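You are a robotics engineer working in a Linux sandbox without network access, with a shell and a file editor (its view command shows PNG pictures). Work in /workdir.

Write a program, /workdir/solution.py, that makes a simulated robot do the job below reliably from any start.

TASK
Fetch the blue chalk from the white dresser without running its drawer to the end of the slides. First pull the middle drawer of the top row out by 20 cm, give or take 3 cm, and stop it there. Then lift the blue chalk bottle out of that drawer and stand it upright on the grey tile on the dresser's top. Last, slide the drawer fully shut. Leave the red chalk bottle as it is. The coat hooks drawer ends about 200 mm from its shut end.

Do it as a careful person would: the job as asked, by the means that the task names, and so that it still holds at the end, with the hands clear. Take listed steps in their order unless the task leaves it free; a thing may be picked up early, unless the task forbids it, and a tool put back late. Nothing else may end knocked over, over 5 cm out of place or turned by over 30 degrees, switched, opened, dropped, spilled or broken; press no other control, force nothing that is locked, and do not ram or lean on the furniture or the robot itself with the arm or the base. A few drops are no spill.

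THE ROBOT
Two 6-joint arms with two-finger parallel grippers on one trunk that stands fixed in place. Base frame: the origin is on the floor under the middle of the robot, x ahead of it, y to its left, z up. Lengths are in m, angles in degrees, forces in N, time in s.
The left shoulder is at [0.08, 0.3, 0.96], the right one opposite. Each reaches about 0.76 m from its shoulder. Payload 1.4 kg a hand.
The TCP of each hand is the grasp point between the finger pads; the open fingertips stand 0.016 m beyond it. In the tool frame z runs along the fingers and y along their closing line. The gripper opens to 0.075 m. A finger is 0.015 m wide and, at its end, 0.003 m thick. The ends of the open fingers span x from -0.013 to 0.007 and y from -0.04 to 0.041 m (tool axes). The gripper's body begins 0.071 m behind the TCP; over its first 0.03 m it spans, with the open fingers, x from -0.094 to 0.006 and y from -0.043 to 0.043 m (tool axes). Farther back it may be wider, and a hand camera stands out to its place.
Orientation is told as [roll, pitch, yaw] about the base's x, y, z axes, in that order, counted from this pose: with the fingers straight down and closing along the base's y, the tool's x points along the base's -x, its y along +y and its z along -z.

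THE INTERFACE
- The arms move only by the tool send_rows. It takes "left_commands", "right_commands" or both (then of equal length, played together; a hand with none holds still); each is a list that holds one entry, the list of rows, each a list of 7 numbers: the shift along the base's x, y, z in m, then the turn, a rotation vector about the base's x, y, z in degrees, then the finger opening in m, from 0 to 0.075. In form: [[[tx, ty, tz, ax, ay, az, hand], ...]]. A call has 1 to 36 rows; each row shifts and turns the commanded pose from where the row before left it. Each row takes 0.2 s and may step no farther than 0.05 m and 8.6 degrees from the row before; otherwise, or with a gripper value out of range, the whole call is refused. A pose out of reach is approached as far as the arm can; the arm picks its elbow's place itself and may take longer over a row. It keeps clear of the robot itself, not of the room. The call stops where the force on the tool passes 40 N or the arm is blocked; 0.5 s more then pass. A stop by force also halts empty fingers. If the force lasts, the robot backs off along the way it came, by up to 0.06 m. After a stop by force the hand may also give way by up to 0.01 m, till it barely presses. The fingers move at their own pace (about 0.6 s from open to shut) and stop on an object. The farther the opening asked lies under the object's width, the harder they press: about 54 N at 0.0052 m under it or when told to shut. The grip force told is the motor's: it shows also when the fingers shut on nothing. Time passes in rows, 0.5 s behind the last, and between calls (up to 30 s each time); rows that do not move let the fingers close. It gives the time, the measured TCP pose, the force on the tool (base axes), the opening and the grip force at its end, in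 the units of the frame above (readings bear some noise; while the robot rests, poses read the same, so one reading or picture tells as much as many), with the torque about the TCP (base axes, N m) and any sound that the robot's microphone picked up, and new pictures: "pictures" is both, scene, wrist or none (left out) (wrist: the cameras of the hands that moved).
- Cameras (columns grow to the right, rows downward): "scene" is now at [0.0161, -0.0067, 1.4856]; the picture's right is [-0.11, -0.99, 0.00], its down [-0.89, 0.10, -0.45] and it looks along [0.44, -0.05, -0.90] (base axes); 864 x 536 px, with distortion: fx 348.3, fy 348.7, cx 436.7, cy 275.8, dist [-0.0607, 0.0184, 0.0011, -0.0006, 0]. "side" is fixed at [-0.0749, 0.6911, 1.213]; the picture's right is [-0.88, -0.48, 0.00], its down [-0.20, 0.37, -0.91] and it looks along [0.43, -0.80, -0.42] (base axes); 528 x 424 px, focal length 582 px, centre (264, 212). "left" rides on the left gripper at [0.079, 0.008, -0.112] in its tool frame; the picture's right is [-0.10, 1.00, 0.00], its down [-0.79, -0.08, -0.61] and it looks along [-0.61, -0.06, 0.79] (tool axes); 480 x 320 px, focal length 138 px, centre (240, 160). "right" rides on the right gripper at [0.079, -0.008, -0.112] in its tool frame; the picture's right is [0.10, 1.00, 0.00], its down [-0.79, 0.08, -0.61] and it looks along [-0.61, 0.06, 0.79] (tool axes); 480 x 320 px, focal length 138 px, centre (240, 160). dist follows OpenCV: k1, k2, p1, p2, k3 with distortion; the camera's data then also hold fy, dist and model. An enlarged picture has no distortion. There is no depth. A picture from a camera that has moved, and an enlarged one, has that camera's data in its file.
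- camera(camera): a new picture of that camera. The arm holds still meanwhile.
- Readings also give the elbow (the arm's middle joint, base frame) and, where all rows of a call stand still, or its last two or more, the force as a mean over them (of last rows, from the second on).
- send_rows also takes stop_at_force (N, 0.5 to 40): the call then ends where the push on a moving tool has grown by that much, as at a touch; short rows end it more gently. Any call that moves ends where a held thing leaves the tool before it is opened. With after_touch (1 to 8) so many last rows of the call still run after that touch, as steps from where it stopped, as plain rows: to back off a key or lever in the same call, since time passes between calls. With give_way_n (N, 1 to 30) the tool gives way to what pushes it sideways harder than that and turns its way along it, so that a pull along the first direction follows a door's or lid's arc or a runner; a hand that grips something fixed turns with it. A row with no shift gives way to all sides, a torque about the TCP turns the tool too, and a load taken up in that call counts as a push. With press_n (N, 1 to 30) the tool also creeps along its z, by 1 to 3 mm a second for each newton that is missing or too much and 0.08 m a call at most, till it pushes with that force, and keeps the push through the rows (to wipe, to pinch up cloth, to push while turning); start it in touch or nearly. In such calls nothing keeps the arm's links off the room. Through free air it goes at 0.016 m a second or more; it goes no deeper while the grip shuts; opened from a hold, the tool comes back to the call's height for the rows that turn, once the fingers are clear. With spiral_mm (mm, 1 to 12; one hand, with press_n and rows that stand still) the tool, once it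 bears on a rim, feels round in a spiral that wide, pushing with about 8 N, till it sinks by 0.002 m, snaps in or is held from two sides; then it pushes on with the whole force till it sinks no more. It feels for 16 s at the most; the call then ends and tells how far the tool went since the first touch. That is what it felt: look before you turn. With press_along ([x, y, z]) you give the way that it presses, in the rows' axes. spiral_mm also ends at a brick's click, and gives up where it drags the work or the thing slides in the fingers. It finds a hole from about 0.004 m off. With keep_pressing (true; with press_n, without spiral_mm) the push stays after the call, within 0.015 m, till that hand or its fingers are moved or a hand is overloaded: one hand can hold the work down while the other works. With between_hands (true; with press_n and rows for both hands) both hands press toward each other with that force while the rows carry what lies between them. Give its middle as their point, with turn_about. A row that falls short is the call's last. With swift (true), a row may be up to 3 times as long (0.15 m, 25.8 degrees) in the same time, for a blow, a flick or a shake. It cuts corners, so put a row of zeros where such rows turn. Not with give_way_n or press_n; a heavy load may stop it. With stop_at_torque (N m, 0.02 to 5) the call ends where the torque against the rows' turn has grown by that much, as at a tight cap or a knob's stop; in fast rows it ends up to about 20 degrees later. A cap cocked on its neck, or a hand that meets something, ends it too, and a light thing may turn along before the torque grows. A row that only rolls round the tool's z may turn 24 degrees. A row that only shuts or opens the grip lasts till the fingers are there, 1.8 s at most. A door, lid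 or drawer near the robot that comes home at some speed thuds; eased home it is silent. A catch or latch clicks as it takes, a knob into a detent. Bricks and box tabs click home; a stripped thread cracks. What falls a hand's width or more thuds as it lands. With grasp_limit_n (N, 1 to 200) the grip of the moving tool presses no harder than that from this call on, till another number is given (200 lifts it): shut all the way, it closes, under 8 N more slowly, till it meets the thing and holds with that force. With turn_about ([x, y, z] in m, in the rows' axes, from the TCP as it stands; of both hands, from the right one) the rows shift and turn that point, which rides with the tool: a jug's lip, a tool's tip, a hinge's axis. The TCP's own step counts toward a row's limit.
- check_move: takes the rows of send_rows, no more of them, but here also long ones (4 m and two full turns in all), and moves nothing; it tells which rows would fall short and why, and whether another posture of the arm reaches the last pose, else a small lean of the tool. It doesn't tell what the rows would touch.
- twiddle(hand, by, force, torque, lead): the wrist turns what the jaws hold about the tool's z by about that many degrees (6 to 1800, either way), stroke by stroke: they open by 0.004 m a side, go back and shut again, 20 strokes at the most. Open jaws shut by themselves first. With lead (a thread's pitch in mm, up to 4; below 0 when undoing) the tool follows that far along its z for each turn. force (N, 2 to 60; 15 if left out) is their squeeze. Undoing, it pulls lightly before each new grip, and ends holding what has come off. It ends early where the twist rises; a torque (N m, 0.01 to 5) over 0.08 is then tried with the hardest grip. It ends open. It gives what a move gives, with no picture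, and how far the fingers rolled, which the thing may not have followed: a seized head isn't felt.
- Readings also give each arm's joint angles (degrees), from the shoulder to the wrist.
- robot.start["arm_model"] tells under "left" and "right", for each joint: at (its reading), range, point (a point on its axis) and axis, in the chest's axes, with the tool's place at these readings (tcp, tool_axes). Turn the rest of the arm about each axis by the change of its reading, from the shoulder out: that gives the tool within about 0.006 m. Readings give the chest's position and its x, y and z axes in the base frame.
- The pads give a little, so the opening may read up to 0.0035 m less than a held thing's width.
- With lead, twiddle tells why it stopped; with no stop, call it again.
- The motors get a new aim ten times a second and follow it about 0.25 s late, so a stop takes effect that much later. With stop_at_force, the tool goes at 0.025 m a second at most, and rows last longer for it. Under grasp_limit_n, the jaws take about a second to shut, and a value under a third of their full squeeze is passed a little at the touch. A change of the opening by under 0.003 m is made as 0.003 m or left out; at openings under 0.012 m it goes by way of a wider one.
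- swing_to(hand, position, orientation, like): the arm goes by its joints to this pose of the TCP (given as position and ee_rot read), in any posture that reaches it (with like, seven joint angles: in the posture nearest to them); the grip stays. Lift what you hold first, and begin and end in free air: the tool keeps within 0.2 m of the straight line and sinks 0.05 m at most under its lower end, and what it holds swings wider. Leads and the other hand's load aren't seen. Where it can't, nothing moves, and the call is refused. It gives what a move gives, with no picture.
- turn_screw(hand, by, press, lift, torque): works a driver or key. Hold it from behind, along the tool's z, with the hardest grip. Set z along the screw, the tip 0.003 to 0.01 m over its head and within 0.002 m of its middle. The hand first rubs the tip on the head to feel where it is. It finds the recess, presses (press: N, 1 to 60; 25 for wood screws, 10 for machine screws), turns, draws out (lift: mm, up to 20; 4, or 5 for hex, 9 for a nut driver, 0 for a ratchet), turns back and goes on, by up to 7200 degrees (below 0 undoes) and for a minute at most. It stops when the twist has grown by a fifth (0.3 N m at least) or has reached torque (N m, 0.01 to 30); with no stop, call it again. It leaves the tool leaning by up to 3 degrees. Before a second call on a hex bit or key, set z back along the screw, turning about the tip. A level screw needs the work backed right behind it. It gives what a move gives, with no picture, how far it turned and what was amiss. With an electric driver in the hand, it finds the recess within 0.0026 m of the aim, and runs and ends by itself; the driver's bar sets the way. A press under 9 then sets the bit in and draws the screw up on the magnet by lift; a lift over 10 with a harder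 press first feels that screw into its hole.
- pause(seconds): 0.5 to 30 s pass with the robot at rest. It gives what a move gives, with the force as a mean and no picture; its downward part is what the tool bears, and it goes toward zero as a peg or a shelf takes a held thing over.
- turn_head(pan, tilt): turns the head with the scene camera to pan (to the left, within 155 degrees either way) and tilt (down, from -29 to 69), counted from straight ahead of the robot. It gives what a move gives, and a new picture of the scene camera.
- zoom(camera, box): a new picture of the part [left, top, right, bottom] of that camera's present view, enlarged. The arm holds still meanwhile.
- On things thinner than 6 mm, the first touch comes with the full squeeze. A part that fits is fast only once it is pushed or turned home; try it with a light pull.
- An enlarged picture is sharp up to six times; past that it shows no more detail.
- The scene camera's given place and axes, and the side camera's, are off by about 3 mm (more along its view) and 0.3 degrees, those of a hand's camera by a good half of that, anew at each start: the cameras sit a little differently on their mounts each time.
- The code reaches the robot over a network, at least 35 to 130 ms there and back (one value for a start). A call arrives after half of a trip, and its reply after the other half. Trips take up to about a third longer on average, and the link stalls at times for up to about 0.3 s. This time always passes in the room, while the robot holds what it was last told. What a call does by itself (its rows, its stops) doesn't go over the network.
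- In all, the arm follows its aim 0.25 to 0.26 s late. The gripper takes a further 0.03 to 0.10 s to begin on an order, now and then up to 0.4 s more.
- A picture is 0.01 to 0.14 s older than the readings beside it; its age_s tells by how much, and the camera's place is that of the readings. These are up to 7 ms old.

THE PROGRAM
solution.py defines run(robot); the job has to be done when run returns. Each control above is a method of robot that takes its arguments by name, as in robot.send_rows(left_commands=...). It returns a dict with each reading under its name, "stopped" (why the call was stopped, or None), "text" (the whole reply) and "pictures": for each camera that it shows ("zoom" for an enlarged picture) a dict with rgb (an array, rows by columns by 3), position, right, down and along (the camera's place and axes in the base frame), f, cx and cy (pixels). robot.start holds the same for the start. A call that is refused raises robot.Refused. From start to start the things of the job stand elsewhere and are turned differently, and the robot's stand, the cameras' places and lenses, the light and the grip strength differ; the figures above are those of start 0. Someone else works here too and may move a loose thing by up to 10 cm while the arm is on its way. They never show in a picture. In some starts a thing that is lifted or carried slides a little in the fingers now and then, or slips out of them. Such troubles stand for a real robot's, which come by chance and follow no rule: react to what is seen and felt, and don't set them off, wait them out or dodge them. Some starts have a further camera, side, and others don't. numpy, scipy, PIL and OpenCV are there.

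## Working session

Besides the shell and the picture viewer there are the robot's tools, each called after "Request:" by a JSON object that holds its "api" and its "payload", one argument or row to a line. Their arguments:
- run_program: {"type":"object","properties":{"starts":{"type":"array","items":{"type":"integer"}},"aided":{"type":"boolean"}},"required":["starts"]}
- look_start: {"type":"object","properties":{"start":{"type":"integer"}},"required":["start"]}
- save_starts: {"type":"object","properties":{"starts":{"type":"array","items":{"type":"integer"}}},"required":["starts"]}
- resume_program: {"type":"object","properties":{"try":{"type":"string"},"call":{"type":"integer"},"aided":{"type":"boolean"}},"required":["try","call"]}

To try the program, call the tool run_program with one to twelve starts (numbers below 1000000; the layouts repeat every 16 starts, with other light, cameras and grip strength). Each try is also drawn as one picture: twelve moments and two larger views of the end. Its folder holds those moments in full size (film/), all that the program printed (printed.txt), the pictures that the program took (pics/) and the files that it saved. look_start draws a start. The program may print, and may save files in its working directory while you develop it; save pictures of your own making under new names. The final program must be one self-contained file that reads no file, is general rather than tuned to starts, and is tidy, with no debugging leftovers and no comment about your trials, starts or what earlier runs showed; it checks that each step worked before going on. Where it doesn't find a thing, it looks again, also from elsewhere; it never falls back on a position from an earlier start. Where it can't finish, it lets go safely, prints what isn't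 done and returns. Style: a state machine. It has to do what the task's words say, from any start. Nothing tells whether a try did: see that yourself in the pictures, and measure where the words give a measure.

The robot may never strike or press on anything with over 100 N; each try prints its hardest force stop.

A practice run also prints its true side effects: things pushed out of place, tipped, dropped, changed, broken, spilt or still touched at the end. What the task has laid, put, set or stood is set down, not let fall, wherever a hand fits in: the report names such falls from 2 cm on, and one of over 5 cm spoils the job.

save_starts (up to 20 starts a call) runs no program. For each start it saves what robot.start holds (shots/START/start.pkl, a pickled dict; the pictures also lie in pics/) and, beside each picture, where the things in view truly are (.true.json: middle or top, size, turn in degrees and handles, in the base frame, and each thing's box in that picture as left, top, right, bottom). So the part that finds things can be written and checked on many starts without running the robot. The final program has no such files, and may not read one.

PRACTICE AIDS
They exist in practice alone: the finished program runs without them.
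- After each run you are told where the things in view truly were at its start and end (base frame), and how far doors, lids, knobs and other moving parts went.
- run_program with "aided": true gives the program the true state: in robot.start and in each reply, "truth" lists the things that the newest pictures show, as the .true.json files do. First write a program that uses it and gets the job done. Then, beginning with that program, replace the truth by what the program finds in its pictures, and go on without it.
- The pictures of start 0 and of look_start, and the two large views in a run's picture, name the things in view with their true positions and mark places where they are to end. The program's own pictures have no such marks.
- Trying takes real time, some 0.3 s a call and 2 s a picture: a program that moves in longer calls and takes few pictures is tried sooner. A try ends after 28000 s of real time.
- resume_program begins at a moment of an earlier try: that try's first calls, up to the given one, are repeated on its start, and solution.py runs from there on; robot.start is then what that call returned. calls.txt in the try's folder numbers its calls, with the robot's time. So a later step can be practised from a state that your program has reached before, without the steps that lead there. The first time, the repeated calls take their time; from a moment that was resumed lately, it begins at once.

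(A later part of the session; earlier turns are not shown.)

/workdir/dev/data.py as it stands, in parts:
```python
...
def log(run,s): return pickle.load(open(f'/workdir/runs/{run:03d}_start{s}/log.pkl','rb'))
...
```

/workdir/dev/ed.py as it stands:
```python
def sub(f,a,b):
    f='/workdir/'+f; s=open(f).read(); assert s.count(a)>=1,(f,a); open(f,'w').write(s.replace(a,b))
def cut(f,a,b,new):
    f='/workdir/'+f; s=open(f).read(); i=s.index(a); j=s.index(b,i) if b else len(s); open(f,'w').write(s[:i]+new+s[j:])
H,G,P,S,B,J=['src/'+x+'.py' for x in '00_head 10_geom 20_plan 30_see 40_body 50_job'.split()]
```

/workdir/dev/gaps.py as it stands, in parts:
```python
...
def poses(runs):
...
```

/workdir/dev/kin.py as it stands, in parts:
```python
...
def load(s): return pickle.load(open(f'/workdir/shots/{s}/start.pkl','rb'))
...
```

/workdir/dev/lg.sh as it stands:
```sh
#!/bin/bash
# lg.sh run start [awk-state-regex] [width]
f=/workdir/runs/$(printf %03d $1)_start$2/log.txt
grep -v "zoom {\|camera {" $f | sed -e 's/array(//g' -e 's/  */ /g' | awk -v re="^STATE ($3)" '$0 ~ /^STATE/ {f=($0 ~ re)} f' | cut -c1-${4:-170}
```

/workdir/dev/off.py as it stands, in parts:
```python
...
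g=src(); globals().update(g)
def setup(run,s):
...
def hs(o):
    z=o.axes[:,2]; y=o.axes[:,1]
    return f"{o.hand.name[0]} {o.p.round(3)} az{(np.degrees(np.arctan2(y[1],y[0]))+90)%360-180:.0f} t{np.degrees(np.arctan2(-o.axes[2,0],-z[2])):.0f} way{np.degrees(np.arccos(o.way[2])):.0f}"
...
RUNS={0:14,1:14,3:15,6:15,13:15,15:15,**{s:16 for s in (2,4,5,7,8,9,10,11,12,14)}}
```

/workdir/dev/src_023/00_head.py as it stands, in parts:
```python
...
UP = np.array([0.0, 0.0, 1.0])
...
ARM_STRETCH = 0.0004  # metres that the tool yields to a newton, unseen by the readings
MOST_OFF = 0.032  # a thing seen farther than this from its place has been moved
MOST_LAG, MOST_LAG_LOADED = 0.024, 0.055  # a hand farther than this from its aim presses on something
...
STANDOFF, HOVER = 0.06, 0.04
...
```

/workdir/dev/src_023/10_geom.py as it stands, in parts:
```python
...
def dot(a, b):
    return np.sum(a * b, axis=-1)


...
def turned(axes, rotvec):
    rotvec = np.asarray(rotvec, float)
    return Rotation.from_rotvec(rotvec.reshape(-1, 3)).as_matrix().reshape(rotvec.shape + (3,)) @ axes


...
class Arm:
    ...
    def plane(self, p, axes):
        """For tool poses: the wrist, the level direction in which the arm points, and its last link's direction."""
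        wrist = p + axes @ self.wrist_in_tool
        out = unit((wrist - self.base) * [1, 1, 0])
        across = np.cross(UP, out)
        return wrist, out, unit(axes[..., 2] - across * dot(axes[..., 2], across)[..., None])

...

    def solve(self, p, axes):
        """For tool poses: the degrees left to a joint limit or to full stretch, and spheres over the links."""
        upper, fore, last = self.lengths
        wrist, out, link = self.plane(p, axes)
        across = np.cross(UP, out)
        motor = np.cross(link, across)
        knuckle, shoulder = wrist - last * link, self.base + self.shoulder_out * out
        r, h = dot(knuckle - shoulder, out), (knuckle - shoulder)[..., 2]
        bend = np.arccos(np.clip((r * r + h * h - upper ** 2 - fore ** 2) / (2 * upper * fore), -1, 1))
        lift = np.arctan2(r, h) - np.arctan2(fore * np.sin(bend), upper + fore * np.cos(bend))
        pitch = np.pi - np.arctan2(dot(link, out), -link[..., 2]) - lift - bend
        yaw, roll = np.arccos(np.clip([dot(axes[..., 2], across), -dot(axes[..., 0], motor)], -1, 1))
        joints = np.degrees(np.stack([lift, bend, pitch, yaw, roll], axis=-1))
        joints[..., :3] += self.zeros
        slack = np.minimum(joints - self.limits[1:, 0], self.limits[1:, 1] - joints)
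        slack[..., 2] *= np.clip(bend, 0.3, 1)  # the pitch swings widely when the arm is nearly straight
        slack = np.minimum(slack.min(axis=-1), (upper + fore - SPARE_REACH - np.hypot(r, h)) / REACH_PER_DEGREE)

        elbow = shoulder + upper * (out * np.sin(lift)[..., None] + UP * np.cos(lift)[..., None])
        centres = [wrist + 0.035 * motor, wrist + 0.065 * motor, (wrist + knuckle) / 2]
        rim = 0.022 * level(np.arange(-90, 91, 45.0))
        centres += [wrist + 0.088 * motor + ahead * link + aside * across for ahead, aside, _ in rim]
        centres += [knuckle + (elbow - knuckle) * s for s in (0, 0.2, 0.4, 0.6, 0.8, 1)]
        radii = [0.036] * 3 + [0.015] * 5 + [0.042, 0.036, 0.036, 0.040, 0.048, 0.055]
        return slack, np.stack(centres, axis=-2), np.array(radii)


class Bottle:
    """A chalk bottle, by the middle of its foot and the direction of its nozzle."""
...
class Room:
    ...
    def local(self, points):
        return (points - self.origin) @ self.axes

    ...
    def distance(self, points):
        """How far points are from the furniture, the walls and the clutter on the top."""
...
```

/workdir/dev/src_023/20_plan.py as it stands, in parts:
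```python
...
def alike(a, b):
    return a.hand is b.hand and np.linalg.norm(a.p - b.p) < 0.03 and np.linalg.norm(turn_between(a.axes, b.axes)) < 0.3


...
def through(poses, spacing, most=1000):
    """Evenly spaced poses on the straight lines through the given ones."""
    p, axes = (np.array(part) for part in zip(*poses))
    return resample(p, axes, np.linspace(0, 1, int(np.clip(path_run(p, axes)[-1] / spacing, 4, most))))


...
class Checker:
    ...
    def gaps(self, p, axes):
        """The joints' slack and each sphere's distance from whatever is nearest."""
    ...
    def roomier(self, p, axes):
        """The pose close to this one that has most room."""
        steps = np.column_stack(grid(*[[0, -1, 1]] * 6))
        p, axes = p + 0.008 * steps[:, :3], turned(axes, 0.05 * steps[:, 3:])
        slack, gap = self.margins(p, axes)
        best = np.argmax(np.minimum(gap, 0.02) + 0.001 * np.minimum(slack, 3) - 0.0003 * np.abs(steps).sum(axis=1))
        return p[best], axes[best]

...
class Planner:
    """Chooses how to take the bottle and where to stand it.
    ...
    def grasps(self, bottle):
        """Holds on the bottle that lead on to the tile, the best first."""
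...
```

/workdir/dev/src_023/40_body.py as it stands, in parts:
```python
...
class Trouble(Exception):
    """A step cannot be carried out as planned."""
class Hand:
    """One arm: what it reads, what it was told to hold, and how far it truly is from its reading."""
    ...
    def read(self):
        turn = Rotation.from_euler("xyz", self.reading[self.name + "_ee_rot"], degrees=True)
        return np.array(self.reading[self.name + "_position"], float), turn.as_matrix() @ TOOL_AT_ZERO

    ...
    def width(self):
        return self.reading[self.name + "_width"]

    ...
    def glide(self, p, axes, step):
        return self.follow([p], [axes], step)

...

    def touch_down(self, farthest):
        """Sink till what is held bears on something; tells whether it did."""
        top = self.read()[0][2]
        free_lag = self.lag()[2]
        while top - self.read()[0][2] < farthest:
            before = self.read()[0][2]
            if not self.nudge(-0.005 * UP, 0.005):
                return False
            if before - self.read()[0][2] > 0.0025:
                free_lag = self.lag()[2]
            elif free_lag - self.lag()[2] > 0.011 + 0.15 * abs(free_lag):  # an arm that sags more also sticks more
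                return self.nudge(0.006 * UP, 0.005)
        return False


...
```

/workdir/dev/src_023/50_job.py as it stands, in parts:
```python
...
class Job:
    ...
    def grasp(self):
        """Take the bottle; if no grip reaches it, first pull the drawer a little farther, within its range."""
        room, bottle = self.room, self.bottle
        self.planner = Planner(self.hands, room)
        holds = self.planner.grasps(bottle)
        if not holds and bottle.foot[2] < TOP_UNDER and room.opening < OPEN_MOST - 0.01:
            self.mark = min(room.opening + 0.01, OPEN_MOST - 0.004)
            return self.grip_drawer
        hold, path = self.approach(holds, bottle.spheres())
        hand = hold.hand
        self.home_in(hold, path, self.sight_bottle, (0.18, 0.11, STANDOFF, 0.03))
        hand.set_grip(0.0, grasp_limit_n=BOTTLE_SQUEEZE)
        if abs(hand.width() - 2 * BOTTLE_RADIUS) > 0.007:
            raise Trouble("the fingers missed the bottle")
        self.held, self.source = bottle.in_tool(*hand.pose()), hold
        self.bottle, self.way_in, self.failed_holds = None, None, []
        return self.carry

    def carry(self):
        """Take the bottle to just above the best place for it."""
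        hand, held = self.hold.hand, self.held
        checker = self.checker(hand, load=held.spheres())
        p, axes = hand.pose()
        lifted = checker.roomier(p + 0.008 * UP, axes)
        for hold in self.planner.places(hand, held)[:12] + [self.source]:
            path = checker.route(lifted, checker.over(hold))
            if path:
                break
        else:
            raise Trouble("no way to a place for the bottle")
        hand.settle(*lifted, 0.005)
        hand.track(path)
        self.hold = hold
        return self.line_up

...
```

```bash
cd /workdir && cat dev/data.py dev/base.py | head -60; cat > dev/lean3.py <<'EOF'
import sys; sys.path.insert(0,'/workdir/dev')
from gaps import *
np.set_printoptions(precision=0,suppress=True,linewidth=220)
best={}
prev={}
for name,i,room,h,r in poses([15,16,18,19,20,21,22]):
    p,ax=h.read()
    key=(name,h.name)
    if key in prev and np.linalg.norm(prev[key][0]-p)<.06:
        ps,axs=through([prev[key],(p,ax)],.002)
    else: ps,axs=p[None],ax[None]
    prev[key]=(p,ax)
    if h.width()<.025 and r[h.name+'_grip_force']>20: continue
    s,c,rad=h.arm.solve(ps,axs); g=(room.distance(c)-rad).min(axis=0)
    k=(name,h.name,'leant' in r['text'])
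    if k not in best or g[8]<best[k][0]: best[k]=(g[8],i,g*1000,room.local(c[-1,8])*1000+[room.opening*1000,0,0])
for k,v in sorted(best.items(),key=lambda kv:kv[1][0])[:26]: print(k,v[1],v[2][:10],v[3])
EOF
python3 dev/lean3.py
```

```text
import pickle,glob,numpy as np,sys,cv2
sys.path.insert(0,'/workdir/dev')
def src(*names):
    g={}
    exec(''.join(open(f).read() for f in sorted(glob.glob('/workdir/src/*.py'))),g); return g
def log(run,s): return pickle.load(open(f'/workdir/runs/{run:03d}_start{s}/log.pkl','rb'))
def pics(L): return [(i,n,k,c,p,r.get('truth')) for i,(n,k,r) in enumerate(L) for c,p in (r.get('pictures') or {}).items()]
S8=[0,1,3,4,5,6,7,8,9,10,11,12]
np.set_printoptions(precision=3,suppress=True,linewidth=200)
import numpy as np, pickle, cv2
from scipy.spatial.transform import Rotation as Rot
np.set_printoptions(precision=4,suppress=True,linewidth=200)
R0=np.diag([-1.,1,-1])
def rpy2R(r): return Rot.from_euler('xyz',r,degrees=True).as_matrix()@R0
def R2rpy(R): return Rot.from_matrix(R@R0).as_euler('xyz',degrees=True)
class B:
    def __init__(s,robot): s.robot=robot; s.r=robot.start; s.g={'left':.075,'right':.075}; s.log=[]
    def pose(s,h): return np.array(s.r[h+'_position']),rpy2R(s.r[h+'_ee_rot'])
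    def rows(s,h,p,R,g,step=.03,ang=6,frm=None):
        p0,r0=frm or s.pose(h); d=np.array(p)-p0; w=np.degrees(Rot.from_matrix(R@r0.T).as_rotvec())
        n=max(1,int(np.ceil(max(np.linalg.norm(d)/step,np.linalg.norm(w)/ang))))
        return [[*(d/n).tolist(),*(w/n).tolist(),g] for _ in range(n)]
    def send(s,h,rows,tag='',**k):
        s.r=s.robot.send_rows(**{h+'_commands':[rows]},**k); s.g[h]=rows[-1][6]; s.show(h,tag); return s.r
    def show(s,h,tag=''):
        r=s.r; print(tag,'t',r['t'],r[h+'_position'],r[h+'_ee_rot'],'F',r[h+'_force'],'w',r[h+'_width'],r[h+'_grip_force'],'q',r[h+'_joint angles'],r['stopped'])
    def move(s,h,p,R,g=None,step=.03,ang=6,tag='',**k):
        print('  aim',np.array(p),R2rpy(R))
        return s.send(h,s.rows(h,p,R,s.g[h] if g is None else g,step,ang),tag,**k)
    def keep(s,name,r):
        pickle.dump(r,open(name+'.pkl','wb'))
def handleR(n,tilt,sgn=1,sk=0):
    l=np.cross([0,0,1],n); t=np.radians(tilt); k=np.radians(sk)
    z0=n*np.sin(t)+np.array([0,0,-1.])*np.cos(t); x0=sgn*l; y=np.cross(z0,x0)
    z=np.cos(k)*z0-np.sin(k)*x0
    return np.c_[np.cross(y,z),y,z]
('020_start42', 'left', True) 105 [43. 38.  2. 72. 56. 43. 42. 53.  2. 57.] [ 55. 106. 853.]
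('020_start42', 'left', False) 100 [50. 44.  9. 76. 59. 47. 46. 57.  2. 58.] [ 64.  98. 852.]
('021_start40', 'right', False) 68 [41. 26. 20. 32. 21. 22. 34. 51.  3. 40.] [  88. -120.  838.]
('019_start38', 'left', False) 95 [35. 17. 37. 39. 24. 12.  8. 16.  6. 22.] [101. 180. 806.]
('020_start54', 'left', False) 89 [36. 19. 38. 40. 26. 13. 10. 18.  6. 27.] [101. 178. 813.]
('021_start42', 'left', False) 90 [46. 35. 15. 66. 50. 36. 34. 45.  7. 60.] [ 86.  80. 848.]
('021_start58', 'left', False) 82 [56. 46. 17. 76. 59. 46. 44. 55.  9. 64.] [ 75.  90. 855.]
('018_start22', 'left', False) 90 [29. 10. 39. 31. 17.  4.  1.  9. 10. 26.] [105. 179. 809.]
('019_start25', 'right', False) 57 [56. 43. 15. 53. 41. 41. 53. 69. 10. 58.] [  71. -140.  857.]
('021_start74', 'left', False) 89 [55. 45. 17. 76. 59. 46. 45. 56. 11. 66.] [ 74.  90. 858.]
('015_start6', 'left', False) 91 [35. 18. 37. 38. 24. 12.  8. 15. 12. 41.] [102. 170. 832.]
('018_start25', 'right', False) 60 [42. 31. 17. 43. 31. 30. 42. 59. 12. 54.] [  86. -117.  854.]
('018_start17', 'right', False) 63 [34. 17. 29. 16.  7. 11. 23. 38. 14. 30.] [100. -98. 839.]
('020_start41', 'right', False) 62 [42. 30. 27. 41. 29. 29. 41. 58. 15. 55.] [  86. -115.  855.]
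('016_start9', 'right', False) 95 [40. 29. 28. 40. 28. 28. 40. 57. 15. 54.] [  88. -114.  854.]
('018_start26', 'left', False) 86 [52. 43. 23. 73. 56. 44. 44. 55. 19. 74.] [ 77.  92. 865.]
('016_start10', 'left', False) 98 [49. 40. 27. 70. 53. 41. 41. 53. 24. 78.] [ 80. 109. 869.]
('022_start5', 'left', False) 92 [34. 19. 35. 44. 27. 15. 16. 28. 24. 59.] [ 96. 115. 858.]
('016_start12', 'left', False) 61 [58. 59. 18. 83. 66. 56. 59. 73. 24. 74.] [ 58. 147. 874.]
('022_start12', 'left', False) 83 [57. 59. 17. 83. 66. 56. 59. 73. 24. 75.] [ 57. 147. 875.]
('019_start39', 'left', False) 88 [48. 35. 32. 62. 45. 33. 32. 44. 27. 62.] [ 88. 130. 869.]
('020_start33', 'right', False) 62 [30. 14. 41. 21.  9. 10. 23. 39. 28. 45.] [105. -94. 857.]
('018_start16', 'right', False) 102 [ 69.  77.  54.  85.  94. 110. 123. 125.  35.  52.] [ 222. -183. 1178.]
('016_start4', 'left', False) 103 [60. 53. 26. 78. 61. 50. 50. 63. 35. 85.] [ 67.  95. 885.]
('016_start2', 'right', False) 65 [43. 25. 36. 31. 19. 20. 32. 48. 36. 75.] [  94. -116.  875.]
('020_start61', 'right', False) 158 [56. 53. 65. 56. 65. 81. 95. 99. 39. 58.] [  93. -191. 1208.]
```

```bash
cd /workdir && cat > dev/lean4.py <<'EOF'
import sys; sys.path.insert(0,'/workdir/dev')
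from off import *
np.set_printoptions(precision=3,suppress=True,linewidth=220)
for s in (104,105):
    job=setup(24,s); pl=Planner(job.hands,job.room); gs=pl.grasps(job.bottle)
    print(s,job.room.origin,job.room.opening,job.bottle.foot,len(gs))
    shown=[]
    for h in gs:
        if any(alike(h,o) for o in shown): continue
        shown.append(h)
        ch=pl.checkers[h.hand]; ps,axs=through([(h.p+STANDOFF*h.way,h.axes),(h.p,h.axes)],.004)
        sl,g=ch.gaps(ps,axs); g=g.min(axis=0)*1000
        print('  ',hs(h),'arm',g[:10].round(0),'hand',g[14:].min().round(0))
        if len(shown)>6: break
EOF
python3 dev/lean4.py
```

```text
104 [ 0.511 -0.003  0.   ] 0.2058 [0.502 0.003 0.593] 20
   r [0.502 0.003 0.665] az60 t55 way50 arm [34. 17. 25. 23. 11. 12. 25. 41. 10. 45.] hand 7.0
   r [0.502 0.003 0.678] az52 t35 way75 arm [13.  7. 57. 33. 20. 14. 21. 37. 73. 98.] hand 4.0
   l [0.502 0.003 0.678] az-52 t35 way62 arm [13.  7. 57. 36. 21. 14. 20. 33. 76. 99.] hand 3.0
105 [ 0.514 -0.002  0.   ] 0.2074 [0.521 0.036 0.593] 37
   r [0.521 0.036 0.678] az60 t60 way75 arm [28. 15. 15. 28. 16. 15. 27. 44.  8. 42.] hand 8.0
   l [0.521 0.036 0.678] az45 t70 way25 arm [32. 50. 24. 63. 56. 61. 54. 42. 32. 33.] hand 6.0
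   r [0.521 0.036 0.705] az-30 t70 way0 arm [24. 44.  4. 58. 59. 69. 69. 65. 22. 51.] hand 3.0
   r [0.521 0.036 0.678] az52 t40 way87 arm [ 8.  5. 47. 33. 21. 16. 22. 37. 53. 89.] hand 3.0
   r [0.521 0.036 0.665] az-30 t65 way0 arm [32. 50.  2. 49. 50. 58. 62. 69.  3. 24.] hand 1.0
```

```bash
cd /workdir && cat > dev/lift.py <<'EOF'
import sys; sys.path.insert(0,'/workdir/dev')
from off import *
np.set_printoptions(precision=0,suppress=True,linewidth=220)
runs=[int(x) for x in sys.argv[1:]]
A=[];Bv=[]
for f in sorted(sum([glob.glob(f'/workdir/runs/{r:03d}_start*/log.txt') for r in runs],[])):
    txt=open(f).read(); L=pickle.load(open(f.replace('.txt','.pkl'),'rb')); rob=types.SimpleNamespace(start=L[0][2])
    for m in re.finditer(r'\[(\d+)\] t\S+ (\w) n1 [^\n]*lag \[(.*?)\][^\n]*\n  END grasp[^\n]*\nSTATE carry[^\n]*\n((?:  \[[^\n]*\n){1,6})',txt):
        i=int(m[1]); h=Hand(rob,'left' if m[2]=='l' else 'right'); h.reading=L[i][2]; p,ax=h.read()
        _,c,_=h.arm.solve(p,ax); _,out,_=h.arm.plane(p,ax); ac=np.cross(UP,out); Fm=np.array([out,ac,UP])
        lag0=np.array([float(x) for x in m[3].split()])
        rows=re.findall(r'\[(\d+)\] t\S+ \w n\d+ d\[(.*?)\][^\n]*lag \[(.*?)\]',m[4])
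        s=''
        for j,d,lag in rows[:4]:
            h.reading=L[int(j)][2]; s+=f" | {Fm@(h.read()[0]-p)*1000}"
        lag=np.array([float(x) for x in rows[-1][2].split()])
        way=sum(dot(p-j,out)*np.cross(p-j,ac) for j in (h.arm.base,c[-1]))
        dl=Fm@(lag-lag0)
        print(f.split('/')[-2],m[2],'z%.2f'%p[2],s,' dlag',dl,'ratio %.2f model %.2f'%(dl[0]/dl[2],way@out/way[2]), 'size %.0f'%(dl[2]/way[2]))
EOF
python3 dev/lift.py 20 21 22 24
```

```text
020_start33 r z0.67  | [-1. -0.  1.] | [-7.  0.  1.] | [-9.  0.  3.] | [-6. -1.  5.]  dlag [11. -6. 30.] ratio 0.38 model 0.61 size 63
020_start33 r z0.93  | [-0.  0.  1.] | [-0.  1.  2.] | [-3. -0.  2.] | [-3. -0.  2.]  dlag [ 5.  6. 33.] ratio 0.16 model 0.20 size 55
020_start41 r z0.68  | [-3.  0.  1.] | [-7.  0.  2.] | [-8. -0.  3.] | [-5. -1.  7.]  dlag [18.  1. 34.] ratio 0.53 model 0.66 size 82
020_start41 l z0.93  | [0. 0. 1.] | [-1.  1.  2.] | [-3. -1.  2.] | [-3. -0.  3.]  dlag [ 5.  2. 21.] ratio 0.23 model 0.19 size 35
020_start48 r z0.69  | [-1.  0.  1.] | [-9. -1.  2.] | [-9. -1.  4.] | [ 0. -1. 12.]  dlag [13. -2. 30.] ratio 0.43 model 0.72 size 88
020_start54 l z0.70  | [-4.  0.  1.] | [-6.  1.  4.] | [-1.  2.  9.] | [ 8.  0. 29.]  dlag [10.  3. 34.] ratio 0.30 model 0.79 size 147
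020_start61 l z0.71  | [-1.  0.  2.] | [-4. -0.  7.] | [-2.  1.  9.] | [ 6. 10. 41.]  dlag [ 6.  0. 10.] ratio 0.56 model 0.77 size 44
020_start61 r z0.71  | [-1. -0.  1.] | [-9. -2.  4.] | [-4. -2.  9.] | [ 2. -2. 12.]  dlag [11.  1. 29.] ratio 0.39 model 0.87 size 126
021_start40 r z0.67  | [-5.  1.  1.] | [-12.  -1.   2.] | [-9.  1.  8.] | [-1.  2. 14.]  dlag [21.  0. 36.] ratio 0.57 model 0.74 size 100
021_start42 l z0.67  | [-3. -6.  1.] | [-8. -7.  1.] | [-9. -9.  2.] | [ -4. -10.   5.]  dlag [18. -2. 22.] ratio 0.81 model 0.91 size 94
021_start58 l z0.66  | [-4. -6.  1.] | [-7. -8.  2.] | [-8. -9.  2.] | [-6. -9.  4.]  dlag [18. -2. 24.] ratio 0.74 model 0.91 size 101
021_start71 l z0.71  | [1. 3. 1.] | [2. 5. 9.] | [ 4.  6. 11.] | [ 6.  5. 14.]  dlag [10.  3. 39.] ratio 0.25 model 0.61 size 108
021_start74 l z0.67  | [-2. -4.  1.] | [-7. -8.  1.] | [-8. -9.  2.] | [-7. -9.  3.]  dlag [18. -3. 26.] ratio 0.68 model 0.90 size 109
022_start0 r z0.70  | [-3. -0.  1.] | [-9. -1.  7.] | [-2. -1. 13.] | [-1. -6. 80.]  dlag [ 9. -5. 25.] ratio 0.36 model 0.71 size 77
022_start12 l z0.71  | [-5.  0.  1.] | [-8.  1.  6.] | [-2.  2. 14.] | [-8.  7. 78.]  dlag [10.  4. 26.] ratio 0.39 model 0.69 size 78
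022_start5 l z0.72  | [-2.  1.  2.] | [-7.  1.  5.] | [-0.  1. 14.] | [15.  7. 78.]  dlag [ 8.  4. 29.] ratio 0.27 model 0.69 size 99
022_start5 r z0.93  | [-3.  0.  1.] | [-4. -0.  3.] | [-3. -0.  4.] | [ 2.  2. 14.]  dlag [ 7. -1. 31.] ratio 0.21 model 0.14 size 45
024_start104 r z0.68  | [-6.  3.  1.] | [-12.   4.   1.] | [-14.   4.   2.] | [-15.   5.   2.]  dlag [13.  2. 24.] ratio 0.55 model 0.72 size 65
024_start104 r z0.91  | [-3.  0.  2.] | [-3.  0.  3.] | [-4.  1.  3.] | [ 1.  1. 12.]  dlag [ 8.  4. 28.] ratio 0.30 model 0.24 size 51
024_start105 r z0.68  | [-11.  -1.   1.] | [-11.  -2.   0.]  dlag [-0.  1.  1.] ratio -0.36 model 0.65 size 2
024_start105 l z0.93  | [-0. -0.  2.] | [-4. -0.  3.] | [-4. -0.  4.] | [-2.  0.  7.]  dlag [ 5.  3. 20.] ratio 0.25 model 0.21 size 35
024_start107 l z0.68  | [-4.  0.  2.] | [-9. -0.  3.] | [-9.  0.  4.] | [ 2.  0. 15.]  dlag [10.  5. 30.] ratio 0.33 model 0.62 size 66
```

```bash
cd /workdir && cat > dev/lift2.py <<'EOF'
import sys; sys.path.insert(0,'/workdir/dev')
from off import *
np.set_printoptions(precision=1,suppress=True,linewidth=220)
A=[];Y=[];TW=[]
for f in sorted(sum([glob.glob(f'/workdir/runs/{r:03d}_start*/log.txt') for r in (18,19,20,21,22,24)],[])):
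    txt=open(f).read(); L=pickle.load(open(f.replace('.txt','.pkl'),'rb')); rob=types.SimpleNamespace(start=L[0][2])
    for m in re.finditer(r'\[(\d+)\] t\S+ (\w) n1 [^\n]*lag \[(.*?)\][^\n]*\n  END grasp[^\n]*\nSTATE carry[^\n]*\n((?:  \[[^\n]*\n){4,5})',txt):
        if 'leant' in m[4] or 'stopped' in m[4]: continue
        i=int(m[1]); h=Hand(rob,'left' if m[2]=='l' else 'right'); h.reading=L[i][2]; p,ax=h.read()
        _,c,_=h.arm.solve(p,ax); _,out,_=h.arm.plane(p,ax); ac=np.cross(UP,out); Fm=np.array([out,UP])
        lag0=np.array([float(x) for x in m[3].split()])
        rows=re.findall(r'\[(\d+)\] t\S+ \w n\d+ d\[(.*?)\] a\[(.*?)\][^\n]*lag \[(.*?)\]',m[4])
        lag=np.array([float(x) for x in rows[3][3].split()])
        if abs(lag-lag0).max()>60: continue
        A.append(np.stack([Fm@(dot(p-j,out)*np.cross(p-j,ac)) for j in (h.arm.base,c[-1],c[8])]+[Fm@(np.sign(dot(p-j,out))*np.cross(p-j,ac)) for j in (h.arm.base,c[-1],c[8])],axis=1)); Y.append(Fm@(lag-lag0))
A=np.array(A);Y=np.array(Y); print(len(A))
for cols in ([0],[0,1],[0,1,2],[3],[3,4],[3,4,5],[0,1,2,3,4,5]):
    a=A[:,:,cols]; x=np.linalg.lstsq(a.reshape(-1,len(cols)),Y.ravel(),rcond=None)[0]; P=a@x
    print(cols,x,'rms',np.sqrt(((P-Y)**2).mean(0)),'dir resid mm',np.sqrt(((P[:,0]/P[:,1]*Y[:,1]-Y[:,0])**2).mean()).round(1),(P[:,0]/P[:,1]*Y[:,1]-Y[:,0]).mean().round(1))
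EOF
python3 dev/lift2.py; dev/lg.sh 24 104 'carry' 210 | head -14; dev/lg.sh 24 107 'carry|line_up|set_down' 200 | head -40
```

```text
21
[0] [108.8] rms [5.  3.9] dir resid mm 4.6 -2.5
[0, 1] [93.2 39.4] rms [4.  4.1] dir resid mm 3.6 0.2
[0, 1, 2] [ 92.1 -16.8 254.8] rms [3.  3.8] dir resid mm 3.1 -0.1
[3] [60.2] rms [5.3 4.8] dir resid mm 4.6 -2.5
[3, 4] [52.9 10.4] rms [5.1 4.5] dir resid mm 3.8 -0.1
[3, 4, 5] [51.3 -0.1 27.8] rms [4.3 4.5] dir resid mm 3.5 -0.0
[0, 1, 2, 3, 4, 5] [ 38.5  29.2 184.9  29.   -9.6   3.4] rms [3.1 3.4] dir resid mm 3.1 0.0
STATE carry cpu9
 [100] t141.5 r n4 d[-8. -0. 8.] a[ 0. -3. -0.] g0.000 -> [0.4943, 0.0078, 0.6785] [-2.3, -39.3, 54.9] lag [-5. 3. 1.] F [1.9, -0.1, -1.8] w 0.0509 31.7 
 [101] t142.7 r n3 d[-1. 0. 7.] a[-0. 0. 0.] g0.000 -> [0.4882, 0.0054, 0.6781] [-1.7, -38.1, 54.7] lag [-1. 6. 8.] F [0.3, -0.5, -1.9] w 0.0509 31.5 
 [102] t144.2 r n4 d[5. 3. 7.] a[ 1. -1. 0.] g0.000 -> [0.4868, 0.0042, 0.6787] [-1.6, -37.8, 54.8] lag [ 5. 10. 14.] F [5.8, 2.4, -6.5] w 0.0509 31.8 
 [103] t145.6 r n4 d[6. 4. 6.] a[ 1. -1. -0.] g0.000 -> [0.4856, 0.0048, 0.6788] [-1.7, -37.4, 54.8] lag [12. 13. 20.] F [0.3, 0.0, -5.5] w 0.0509 31.7 
 [104] t147.7 r n5 d[-6. 2. 16.] a[ 1. -2. 4.] g0.000 -> [0.4865, 0.011, 0.7019] [-3.5, -40.1, 59.8] lag [ 6. 9. 13.] F [4.2, 2.6, -4.0] w 0.0514 30.2 
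 [105] t150.0 r n8 d[-29. -7. 16.] a[-1. 1. 8.] g0.000 -> [0.4571, 0.0021, 0.7133] [-2.3, -38.5, 66.7] lag [ 6. 11. 18.] F [4.2, 3.3, -3.6] w 0.0514 30.9 
 [106] t152.2 r n8 d[ -4. -11. 80.] a[ 0. -0. 5.] g0.000 -> [0.4493, -0.0059, 0.7895] [-1.7, -38.8, 71.9] lag [10. 8. 21.] F [-1.2, 0.6, -5.8] w 0.0514 30.4 
 [107] t154.5 r n8 d[ 33. -62. 161.] a[ 2. 1. -31.] g0.000 -> [0.485, -0.0636, 0.9552] [-0.9, -39.4, 41.3] lag [ 8. 5. 16.] F [-6.2, -2.0, -6.1] w 0.0514 30.2 
 [108] t156.5 r n7 d[109. -42. 9.] a[ 1. 3. -20.] g0.000 -> [0.5952, -0.1031, 0.9701] [1.3, -37.9, 20.1] lag [ 6. 3. 10.] F [-2.3, -1.0, -1.5] w 0.0514 30.3 
 END carry opening 0.2058 bottle None held B[0.0473 0.0004 0.0697][-0.566 -0.004 -0.824] hold H right [ 0.611 -0.104 0.924] az20 t34 way58 T[0.625 0.0475 0.849 ] err [([ 2.7, -4.6, -2.3]), [1.3, 2.9, 0.6]))]
STATE carry cpu14
 [142] t205.9 r n5 d[ 0. 0. 16.] a[0. 0. 0.] g0.000 -> [0.637, -0.1023, 0.915] [-3.4, -59.7, 4.1] lag [2. 2. 9.] F [-3.1, -0.7, -3.3] w 0.0494 32.5 
 [143] t207.4 r n4 d[ 2. 1. 14.] a[ 1. -2. -0.] g0.000 -> [0.6365, -0.1024, 0.9159] [-3.5, -59.3, 4.2] lag [ 5. 3. 22.] F [8.9, 3.9, -2.3] w 0.0494 32.2 
STATE carry cpu5
 [65] t85.5 l n5 d[ 0. 0. 16.] a[ 0. -0. 0.] g0.000 -> [0.5231, -0.072, 0.679] [2.2, -58.1, -74.0] lag [-2. -3. 7.] F [2.3, -1.2, -2.7] w 0.0507 32.7 
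 [66] t86.9 l n4 d[ 3. -2. 14.] a[-1. -1. -0.] g0.000 -> [0.5181, -0.0694, 0.6804] [0.6, -56.9, -72.5] lag [ 6. -8. 20.] F [8.0, -3.3, -9.3] w 0.0507 32.6 
 [67] t88.3 l n4 d[ 8. -5. 13.] a[-1. -2. -0.] g0.000 -> [0.5184, -0.0688, 0.6813] [-0.1, -56.8, -71.7] lag [ 14. -13. 32.] F [0.5, 0.1, -4.8] w 0.0507 32.5 
 [68] t89.7 l n4 d[ 8. -5. 12.] a[-1. -2. -0.] g0.000 -> [0.5277, -0.0745, 0.6929] [3.2, -58.6, -74.7] lag [ 12. -13. 33.] F [1.5, -0.9, -4.1] w 0.0507 32.6 
 [69] t91.8 l n8 d[-28. 16. 56.] a[ 0. -0. -3.] g0.000 -> [0.504, -0.0647, 0.7562] [4.7, -59.9, -79.4] lag [ 8. -6. 26.] F [2.9, -2.5, -5.7] w 0.0507 32.9 
 [70] t94.0 l n8 d[ 9. 72. 130.] a[ 0. 2. 15.] g0.000 -> [0.5145, 0.0029, 0.8892] [2.3, -59.1, -63.1] lag [ 6. -2. 23.] F [1.2, -1.2, -4.0] w 0.0507 32.0 
 [71] t96.5 l n9 d[127. 103. 85.] a[-2. 1. 36.] g0.000 -> [0.6383, 0.105, 0.9793] [1.6, -59.6, -26.6] lag [10. -0. 17.] F [1.2, -1.2, -1.3] w 0.0507 32.5 
 [72] t97.9 l n4 d[29. 16. -6.] a[0. 1. 5.] g0.000 -> [0.6681, 0.1215, 0.9729] [1.5, -58.9, -21.5] lag [ 9. -1. 18.] F [-13.8, 3.4, -4.9] w 0.0507 32.7 
 END carry opening 0.2187 bottle None held B[ 0.0599 -0.0022 0.0419][-0.819 0.006 -0.574] hold H left [0.666 0.136 0.922] az-15 t55 way58 T[0.6649 0.1337 0.849 ] err [([13.4, 13.1, 0.3]), [-3.1, 3.9, 
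STATE line_up cpu5
 SEE match_bottle (B[ 0.0599 -0.0022 0.0419][-0.819 0.006 -0.574], None)
 SEE survey_top T[0.6609 0.1337 0.849 ]
 SEE match_bottle (B[0.6656 0.1335 0.8883][0.004 0.014 1. ], B[0.6754 0.1225 0.8894][0.004 0.013 1. ])
 ERR [([ 5.7, 6.1, 10.9]), [-3.2, 4. , -3.5]))]
 END line_up opening 0.2187 bottle None held B[ 0.0599 -0.0022 0.0419][-0.819 0.006 -0.574] hold H left [0.665 0.135 0.922] az-15 t55 way58 T[0.6649 0.1337 0.849 ] err [([ 5.7, 6.1, 10.9]), [-3.2, 4. 
STATE set_down cpu6
 [76] t100.0 l n4 d[-11. 10. -0.] a[ 1. -0. 0.] g0.000 -> [0.6581, 0.1303, 0.9526] [1.9, -56.4, -21.4] lag [ 8. 1. 38.] F [7.3, -3.0, -3.5] w 0.0507 32.6 
 [77] t101.7 l n5 d[-1. 1. 20.] a[-0. -2. -0.] g0.000 -> [0.6588, 0.132, 0.9736] [3.4, -59.2, -22.5] lag [ 6. 0. 37.] F [7.9, -2.4, -1.4] w 0.0507 32.7 
 [78] t103.5 l n6 d[ -2. -0. -23.] a[-0. 0. -0.] g0.000 -> [0.6561, 0.1324, 0.9571] [3.5, -59.4, -22.6] lag [ 7. -1. 30.] F [5.2, -2.4, -1.8] w 0.0507 32.3 
 [79] t105.0 l n5 d[ 1. -1. -13.] a[-0. 1. -0.] g0.000 -> [0.6568, 0.1316, 0.9539] [3.3, -59.9, -22.8] lag [ 8. -1. 21.] F [2.3, -0.6, -0.8] w 0.0507 31.9 
 [80] t106.4 l n4 d[ 0. 0. -5.] a[0. 0. 0.] g0.000 -> [0.6574, 0.1319, 0.9527] [3.4, -60.2, -22.8] lag [ 7. -1. 17.] F [0.5, -0.4, -0.3] w 0.0507 32.3 
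 [81] t107.8 l n4 d[ 0. 0. -5.] a[0. 0. 0.] g0.000 -> [0.657, 0.132, 0.9487] [3.4, -60.3, -22.8] lag [ 8. -1. 16.] F [0.6, -0.7, -0.4] w 0.0507 32.2 
 [82] t109.2 l n4 d[ 0. 0. -5.] a[0. 0. 0.] g0.000 -> [0.6559, 0.1319, 0.9426] [3.6, -60.0, -23.3] lag [ 9. -1. 17.] F [-4.3, 1.3, -2.4] w 0.0507 32.3 
 [83] t110.6 l n4 d[ 0. 0. -5.] a[0. 0. 0.] g0.000 -> [0.6576, 0.1319, 0.9392] [3.6, -60.1, -23.3] lag [ 7. -1. 15.] F [-0.4, -0.6, -0.3] w 0.0507 32.4 
 [84] t112.0 l n4 d[ 0. 0. -5.] a[0. 0. 0.] g0.000 -> [0.6573, 0.1318, 0.9351] [3.6, -60.2, -23.3] lag [ 7. -1. 14.] F [0.2, -0.2, 0.3] w 0.0507 32.6 
 [85] t113.3 l n4 d[ 0. 0. -5.] a[0. 0. 0.] g0.000 -> [0.6589, 0.1315, 0.9347] [3.9, -61.1, -23.5] lag [ 6. -1. 10.] F [0.4, -0.8, 1.3] w 0.0507 32.4 
 [86] t114.7 l n4 d[ 0. 0. -5.] a[0. 0. 0.] g0.000 -> [0.6604, 0.131, 0.9348] [4.0, -61.7, -23.6] lag [ 4. -0. 5.] F [-0.3, -0.8, 0.8] w 0.0507 32.0 
 [87] t116.1 l n4 d[ 0. 0. -5.] a[0. 0. 0.] g0.000 -> [0.6616, 0.1308, 0.9346] [4.2, -62.2, -23.8] lag [ 3. 0. -0.] F [-2.1, -0.1, 2.8] w 0.0507 32.3 
 [88] t117.5 l n4 d[0. 0. 6.] a[0. 0. 0.] g0.000 -> [0.6616, 0.131, 0.9351] [4.1, -62.3, -23.8] lag [ 3. -0. 5.] F [-1.4, 0.1, -0.6] w 0.0507 32.2 
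 ERR [([ 8.5, 6. , 12.4]), [-3.2, 4. , -3.5]))]
 [89] t118.5 l n1 d[0. 0. 0.] a[0. 0. 0.] g0.069 -> [0.6634, 0.1312, 0.9376] [4.2, -63.0, -23.9] lag [ 1. -0. 3.] F [0.6, -0.5, -0.2] w 0.0683 0.0 
 [90] t119.9 l n4 d[-7. 2. 5.] a[0. 0. 0.] g0.069 -> [0.6576, 0.1324, 0.9363] [4.1, -62.6, -23.7] lag [-0. 1. 9.] F [10.5, -2.4, -0.2] w 0.0683 0.1 
 [91] t121.5 l n5 d[-11. 4. 12.] a[-0. -0. -0.] g0.069 -> [0.6467, 0.1356, 0.9499] [4.4, -63.0, -24.0] lag [-1. 1. 8.] F [6.6, -1.5, 0.5] w 0.0683 0.0 
 [92] t123.0 l n5 d[-15. 4. 8.] a[-0. 0. -0.] g0.069 -> [0.6325, 0.1399, 0.958] [4.4, -62.9, -24.0] lag [-2. 1. 8.] F [5.3, -1.7, -0.3] w 0.0683 0.0 
 [93] t124.7 l n5 d[-18. 5. 11.] a[-0. -0. -0.] g0.069 -> [0.6135, 0.1448, 0.9694] [4.2, -63.1, -23.9] lag [-1. 1. 8.] F [9.7, -2.0, -0.3] w 0.0683 0.0 
 [94] t127.0 l n8 d[-71. 56. 9.] a[-2. 9. 10.] g0.069 -> [0.5444, 0.2001, 0.9828] [-4.7, -55.7, -7.1] lag [-2. 2. 4.] F [2.0, 0.2, -3.0] w 0.0683 0.0 
 [95] t130.0 l n12 d[-221. 190. -6.] a[-7. 31. 33.] g0.069 -> [0.323, 0.392, 0.9781] [-5.9, -23.9, 27.8] lag [-2. -0. 2.] F [0.7, -1.4, -1.5] w 0.0683 0.0 
 [96] t131.8 l n6 d[-72. 61. -4.] a[-2. 10. 10.] g0.069 -> [0.2498, 0.4513, 0.9774] [-2.6, -14.6, 36.5] lag [ 0. 1. -1.] F [-1.3, -2.4, -1.6] w 0.0683 0.0 
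 END set_down opening 0.2187 bottle B[0.6742 0.1318 0.849 ][0. 0. 1.] held None hold None T[0.6649 0.1337 0.849 ] err []
```

```bash
cd /workdir && cat > dev/e1.py <<'EOF'
import sys; sys.path.insert(0,'/workdir/dev')
from ed import *
sub(H,'MOST_OFF = 0.032','JOINT_GIVE = np.array([1.0, 2.7])  # how the shoulder and the wrist\'s first joint yield to a torque, in proportion\nMOST_OFF = 0.032')
sub(G,'''    def solve(self, p, axes):
        """For tool poses: the degrees''','''    def bracing(self, p, axes):
        """The shift and the turn, for each metre that the aim rises, that bear a weight and leave the tool in place."""
        wrist, out, link = self.plane(p, axes)
        levers = p - [self.base, wrist - self.lengths[2] * link]
        turns = np.outer(JOINT_GIVE * (levers @ out), np.cross(out, UP))
        shift = np.cross(turns, levers).sum(axis=0)
        return shift / shift[2], turns.sum(axis=0) / shift[2]

    def solve(self, p, axes):
        """For tool poses: the degrees''')
sub(G,'[0.042, 0.036, 0.036, 0.040, 0.048, 0.055]','[0.046, 0.036, 0.036, 0.040, 0.048, 0.055]')
sub(B,'''    def touch_down(self, farthest):''','''    def take_up(self):
        """Take the weight of what is held, so that the arm's sag doesn't drag it toward the robot."""
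        p, axes = self.read()
        shift, turn = self.arm.bracing(p, axes)
        for rise in (0.014, 0.008, 0.006, 0.005, 0.005):
            played = self.glide(self.aim[0] + rise * shift, turned(self.aim[1], rise * turn), 0.008)
            if self.reading["stopped"]:
                raise Trouble(f"the {self.name} arm was stopped: {self.reading['stopped']}")
            if not played or self.read()[0][2] - p[2] > 0.004:
                break

    def touch_down(self, farthest):''')
sub(J,'''        self.bottle, self.way_in, self.failed_holds = None, None, []
        return self.carry''','''        self.bottle, self.way_in, self.failed_holds = None, None, []
        hand.take_up()
        return self.carry''')
sub(J,'checker.roomier(p + 0.008 * UP, axes)','checker.roomier(p + 0.004 * UP, axes)')
EOF
python3 dev/e1.py
cat > dev/lean5.py <<'EOF'
import sys; sys.path.insert(0,'/workdir/dev')
from off import *
np.set_printoptions(precision=3,suppress=True,linewidth=220)
R=dict(RUNS); R.update({104:24,105:24})
for s,run in sorted(R.items()):
    job=setup(run,s); op0=job.room.opening; b0=job.bottle
    for op in (op0,0.219):
        job.room.opening=op; b=Bottle(b0.foot-job.room.inward*(op-op0),UP)
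        pl=Planner(job.hands,job.room); gs=pl.grasps(b)
        if not gs: print(s,op,'none'); continue
        h=gs[0]; ch=pl.checkers[h.hand]; ps,axs=through([(h.p+STANDOFF*h.way,h.axes),(h.p,h.axes)],.004)
        sl,g=ch.gaps(ps,axs); g=g.min(axis=0)*1000
        print(s,'%.3f'%op,hs(h),'motor %.0f mid %.0f knuckle %.0f hand %.0f (#%d)'%(min(g[:2].min(),g[3:8].min()),g[2],g[8],g[14:].min(),g[14:].argmin()))
        if g.min()>10: break
EOF
python3 dev/lean5.py
```

```text
0 0.207 r [0.415 0.096 0.678] az75 t45 way50 motor 30 mid 42 knuckle 41 hand 21 (#18)
1 0.208 r [0.525 0.09  0.678] az75 t55 way62 motor 16 mid 38 knuckle 23 hand 16 (#9)
2 0.212 r [0.419 0.03  0.705] az98 t65 way37 motor 13 mid 38 knuckle 34 hand 8 (#16)
2 0.219 r [0.412 0.03  0.705] az98 t65 way37 motor 19 mid 38 knuckle 33 hand 8 (#16)
3 0.210 l [0.431 0.011 0.678] az-67 t45 way62 motor 19 mid 49 knuckle 45 hand 17 (#23)
4 0.208 l [0.428 0.01  0.705] az-90 t55 way50 motor 25 mid 44 knuckle 51 hand 10 (#4)
5 0.207 l [ 0.426 -0.047  0.705] az-98 t65 way50 motor 10 mid 39 knuckle 33 hand 9 (#2)
5 0.219 l [ 0.415 -0.047  0.705] az-98 t65 way62 motor 19 mid 38 knuckle 32 hand 9 (#2)
6 0.215 l [ 0.358 -0.048  0.705] az-105 t80 way12 motor 6 mid 44 knuckle 8 hand 8 (#4)
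6 0.219 l [ 0.354 -0.048  0.705] az-105 t80 way12 motor 11 mid 43 knuckle 8 hand 8 (#4)
7 0.209 r [ 0.46  -0.086  0.705] az0 t5 way0 motor 10 mid 86 knuckle 102 hand 2 (#39)
7 0.219 l [ 0.451 -0.086  0.665] az-112 t70 way87 motor 4 mid 25 knuckle 14 hand 3 (#3)
8 0.206 r [ 0.498 -0.001  0.665] az60 t55 way50 motor 12 mid 24 knuckle 6 hand 7 (#34)
8 0.219 r [ 0.485 -0.001  0.665] az60 t45 way50 motor 11 mid 49 knuckle 39 hand 11 (#34)
9 0.209 l [0.524 0.042 0.692] az45 t75 way25 motor 28 mid 21 knuckle 26 hand 9 (#9)
9 0.219 l [0.515 0.042 0.692] az45 t75 way12 motor 38 mid 23 knuckle 28 hand 14 (#9)
10 0.208 l [0.513 0.34  0.665] az0 t55 way75 motor 4 mid 18 knuckle 6 hand 7 (#27)
10 0.219 l [0.505 0.333 0.665] az0 t55 way62 motor 13 mid 27 knuckle 17 hand 9 (#23)
11 0.219 l [ 0.53  -0.073  0.678] az-60 t45 way50 motor 30 mid 49 knuckle 43 hand 12 (#23)
12 0.213 l [0.524 0.076 0.705] az-60 t60 way0 motor 55 mid 16 knuckle 18 hand 14 (#34)
13 0.214 l [ 0.359 -0.014  0.705] az-52 t-5 way0 motor 11 mid 77 knuckle 90 hand 7 (#34)
13 0.219 l [ 0.354 -0.014  0.705] az-52 t-5 way0 motor 17 mid 82 knuckle 94 hand 7 (#34)
14 0.217 l [ 0.467 -0.044  0.705] az-98 t65 way12 motor 15 mid 39 knuckle 35 hand 8 (#2)
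14 0.219 l [ 0.466 -0.044  0.705] az-98 t65 way12 motor 16 mid 38 knuckle 35 hand 8 (#2)
15 0.213 l [ 0.451 -0.01   0.665] az-60 t50 way50 motor 16 mid 36 knuckle 21 hand 10 (#34)
15 0.219 l [ 0.445 -0.01   0.678] az-60 t35 way75 motor 13 mid 64 knuckle 74 hand 13 (#27)
104 0.206 r [0.502 0.003 0.665] az60 t55 way50 motor 11 mid 25 knuckle 6 hand 7 (#9)
104 0.219 l [0.489 0.003 0.678] az-60 t40 way62 motor 15 mid 66 knuckle 64 hand 10 (#34)
105 0.207 l [0.521 0.036 0.678] az45 t70 way25 motor 32 mid 24 knuckle 28 hand 6 (#9)
105 0.219 l [0.509 0.036 0.692] az45 t75 way12 motor 35 mid 23 knuckle 29 hand 16 (#9)
```

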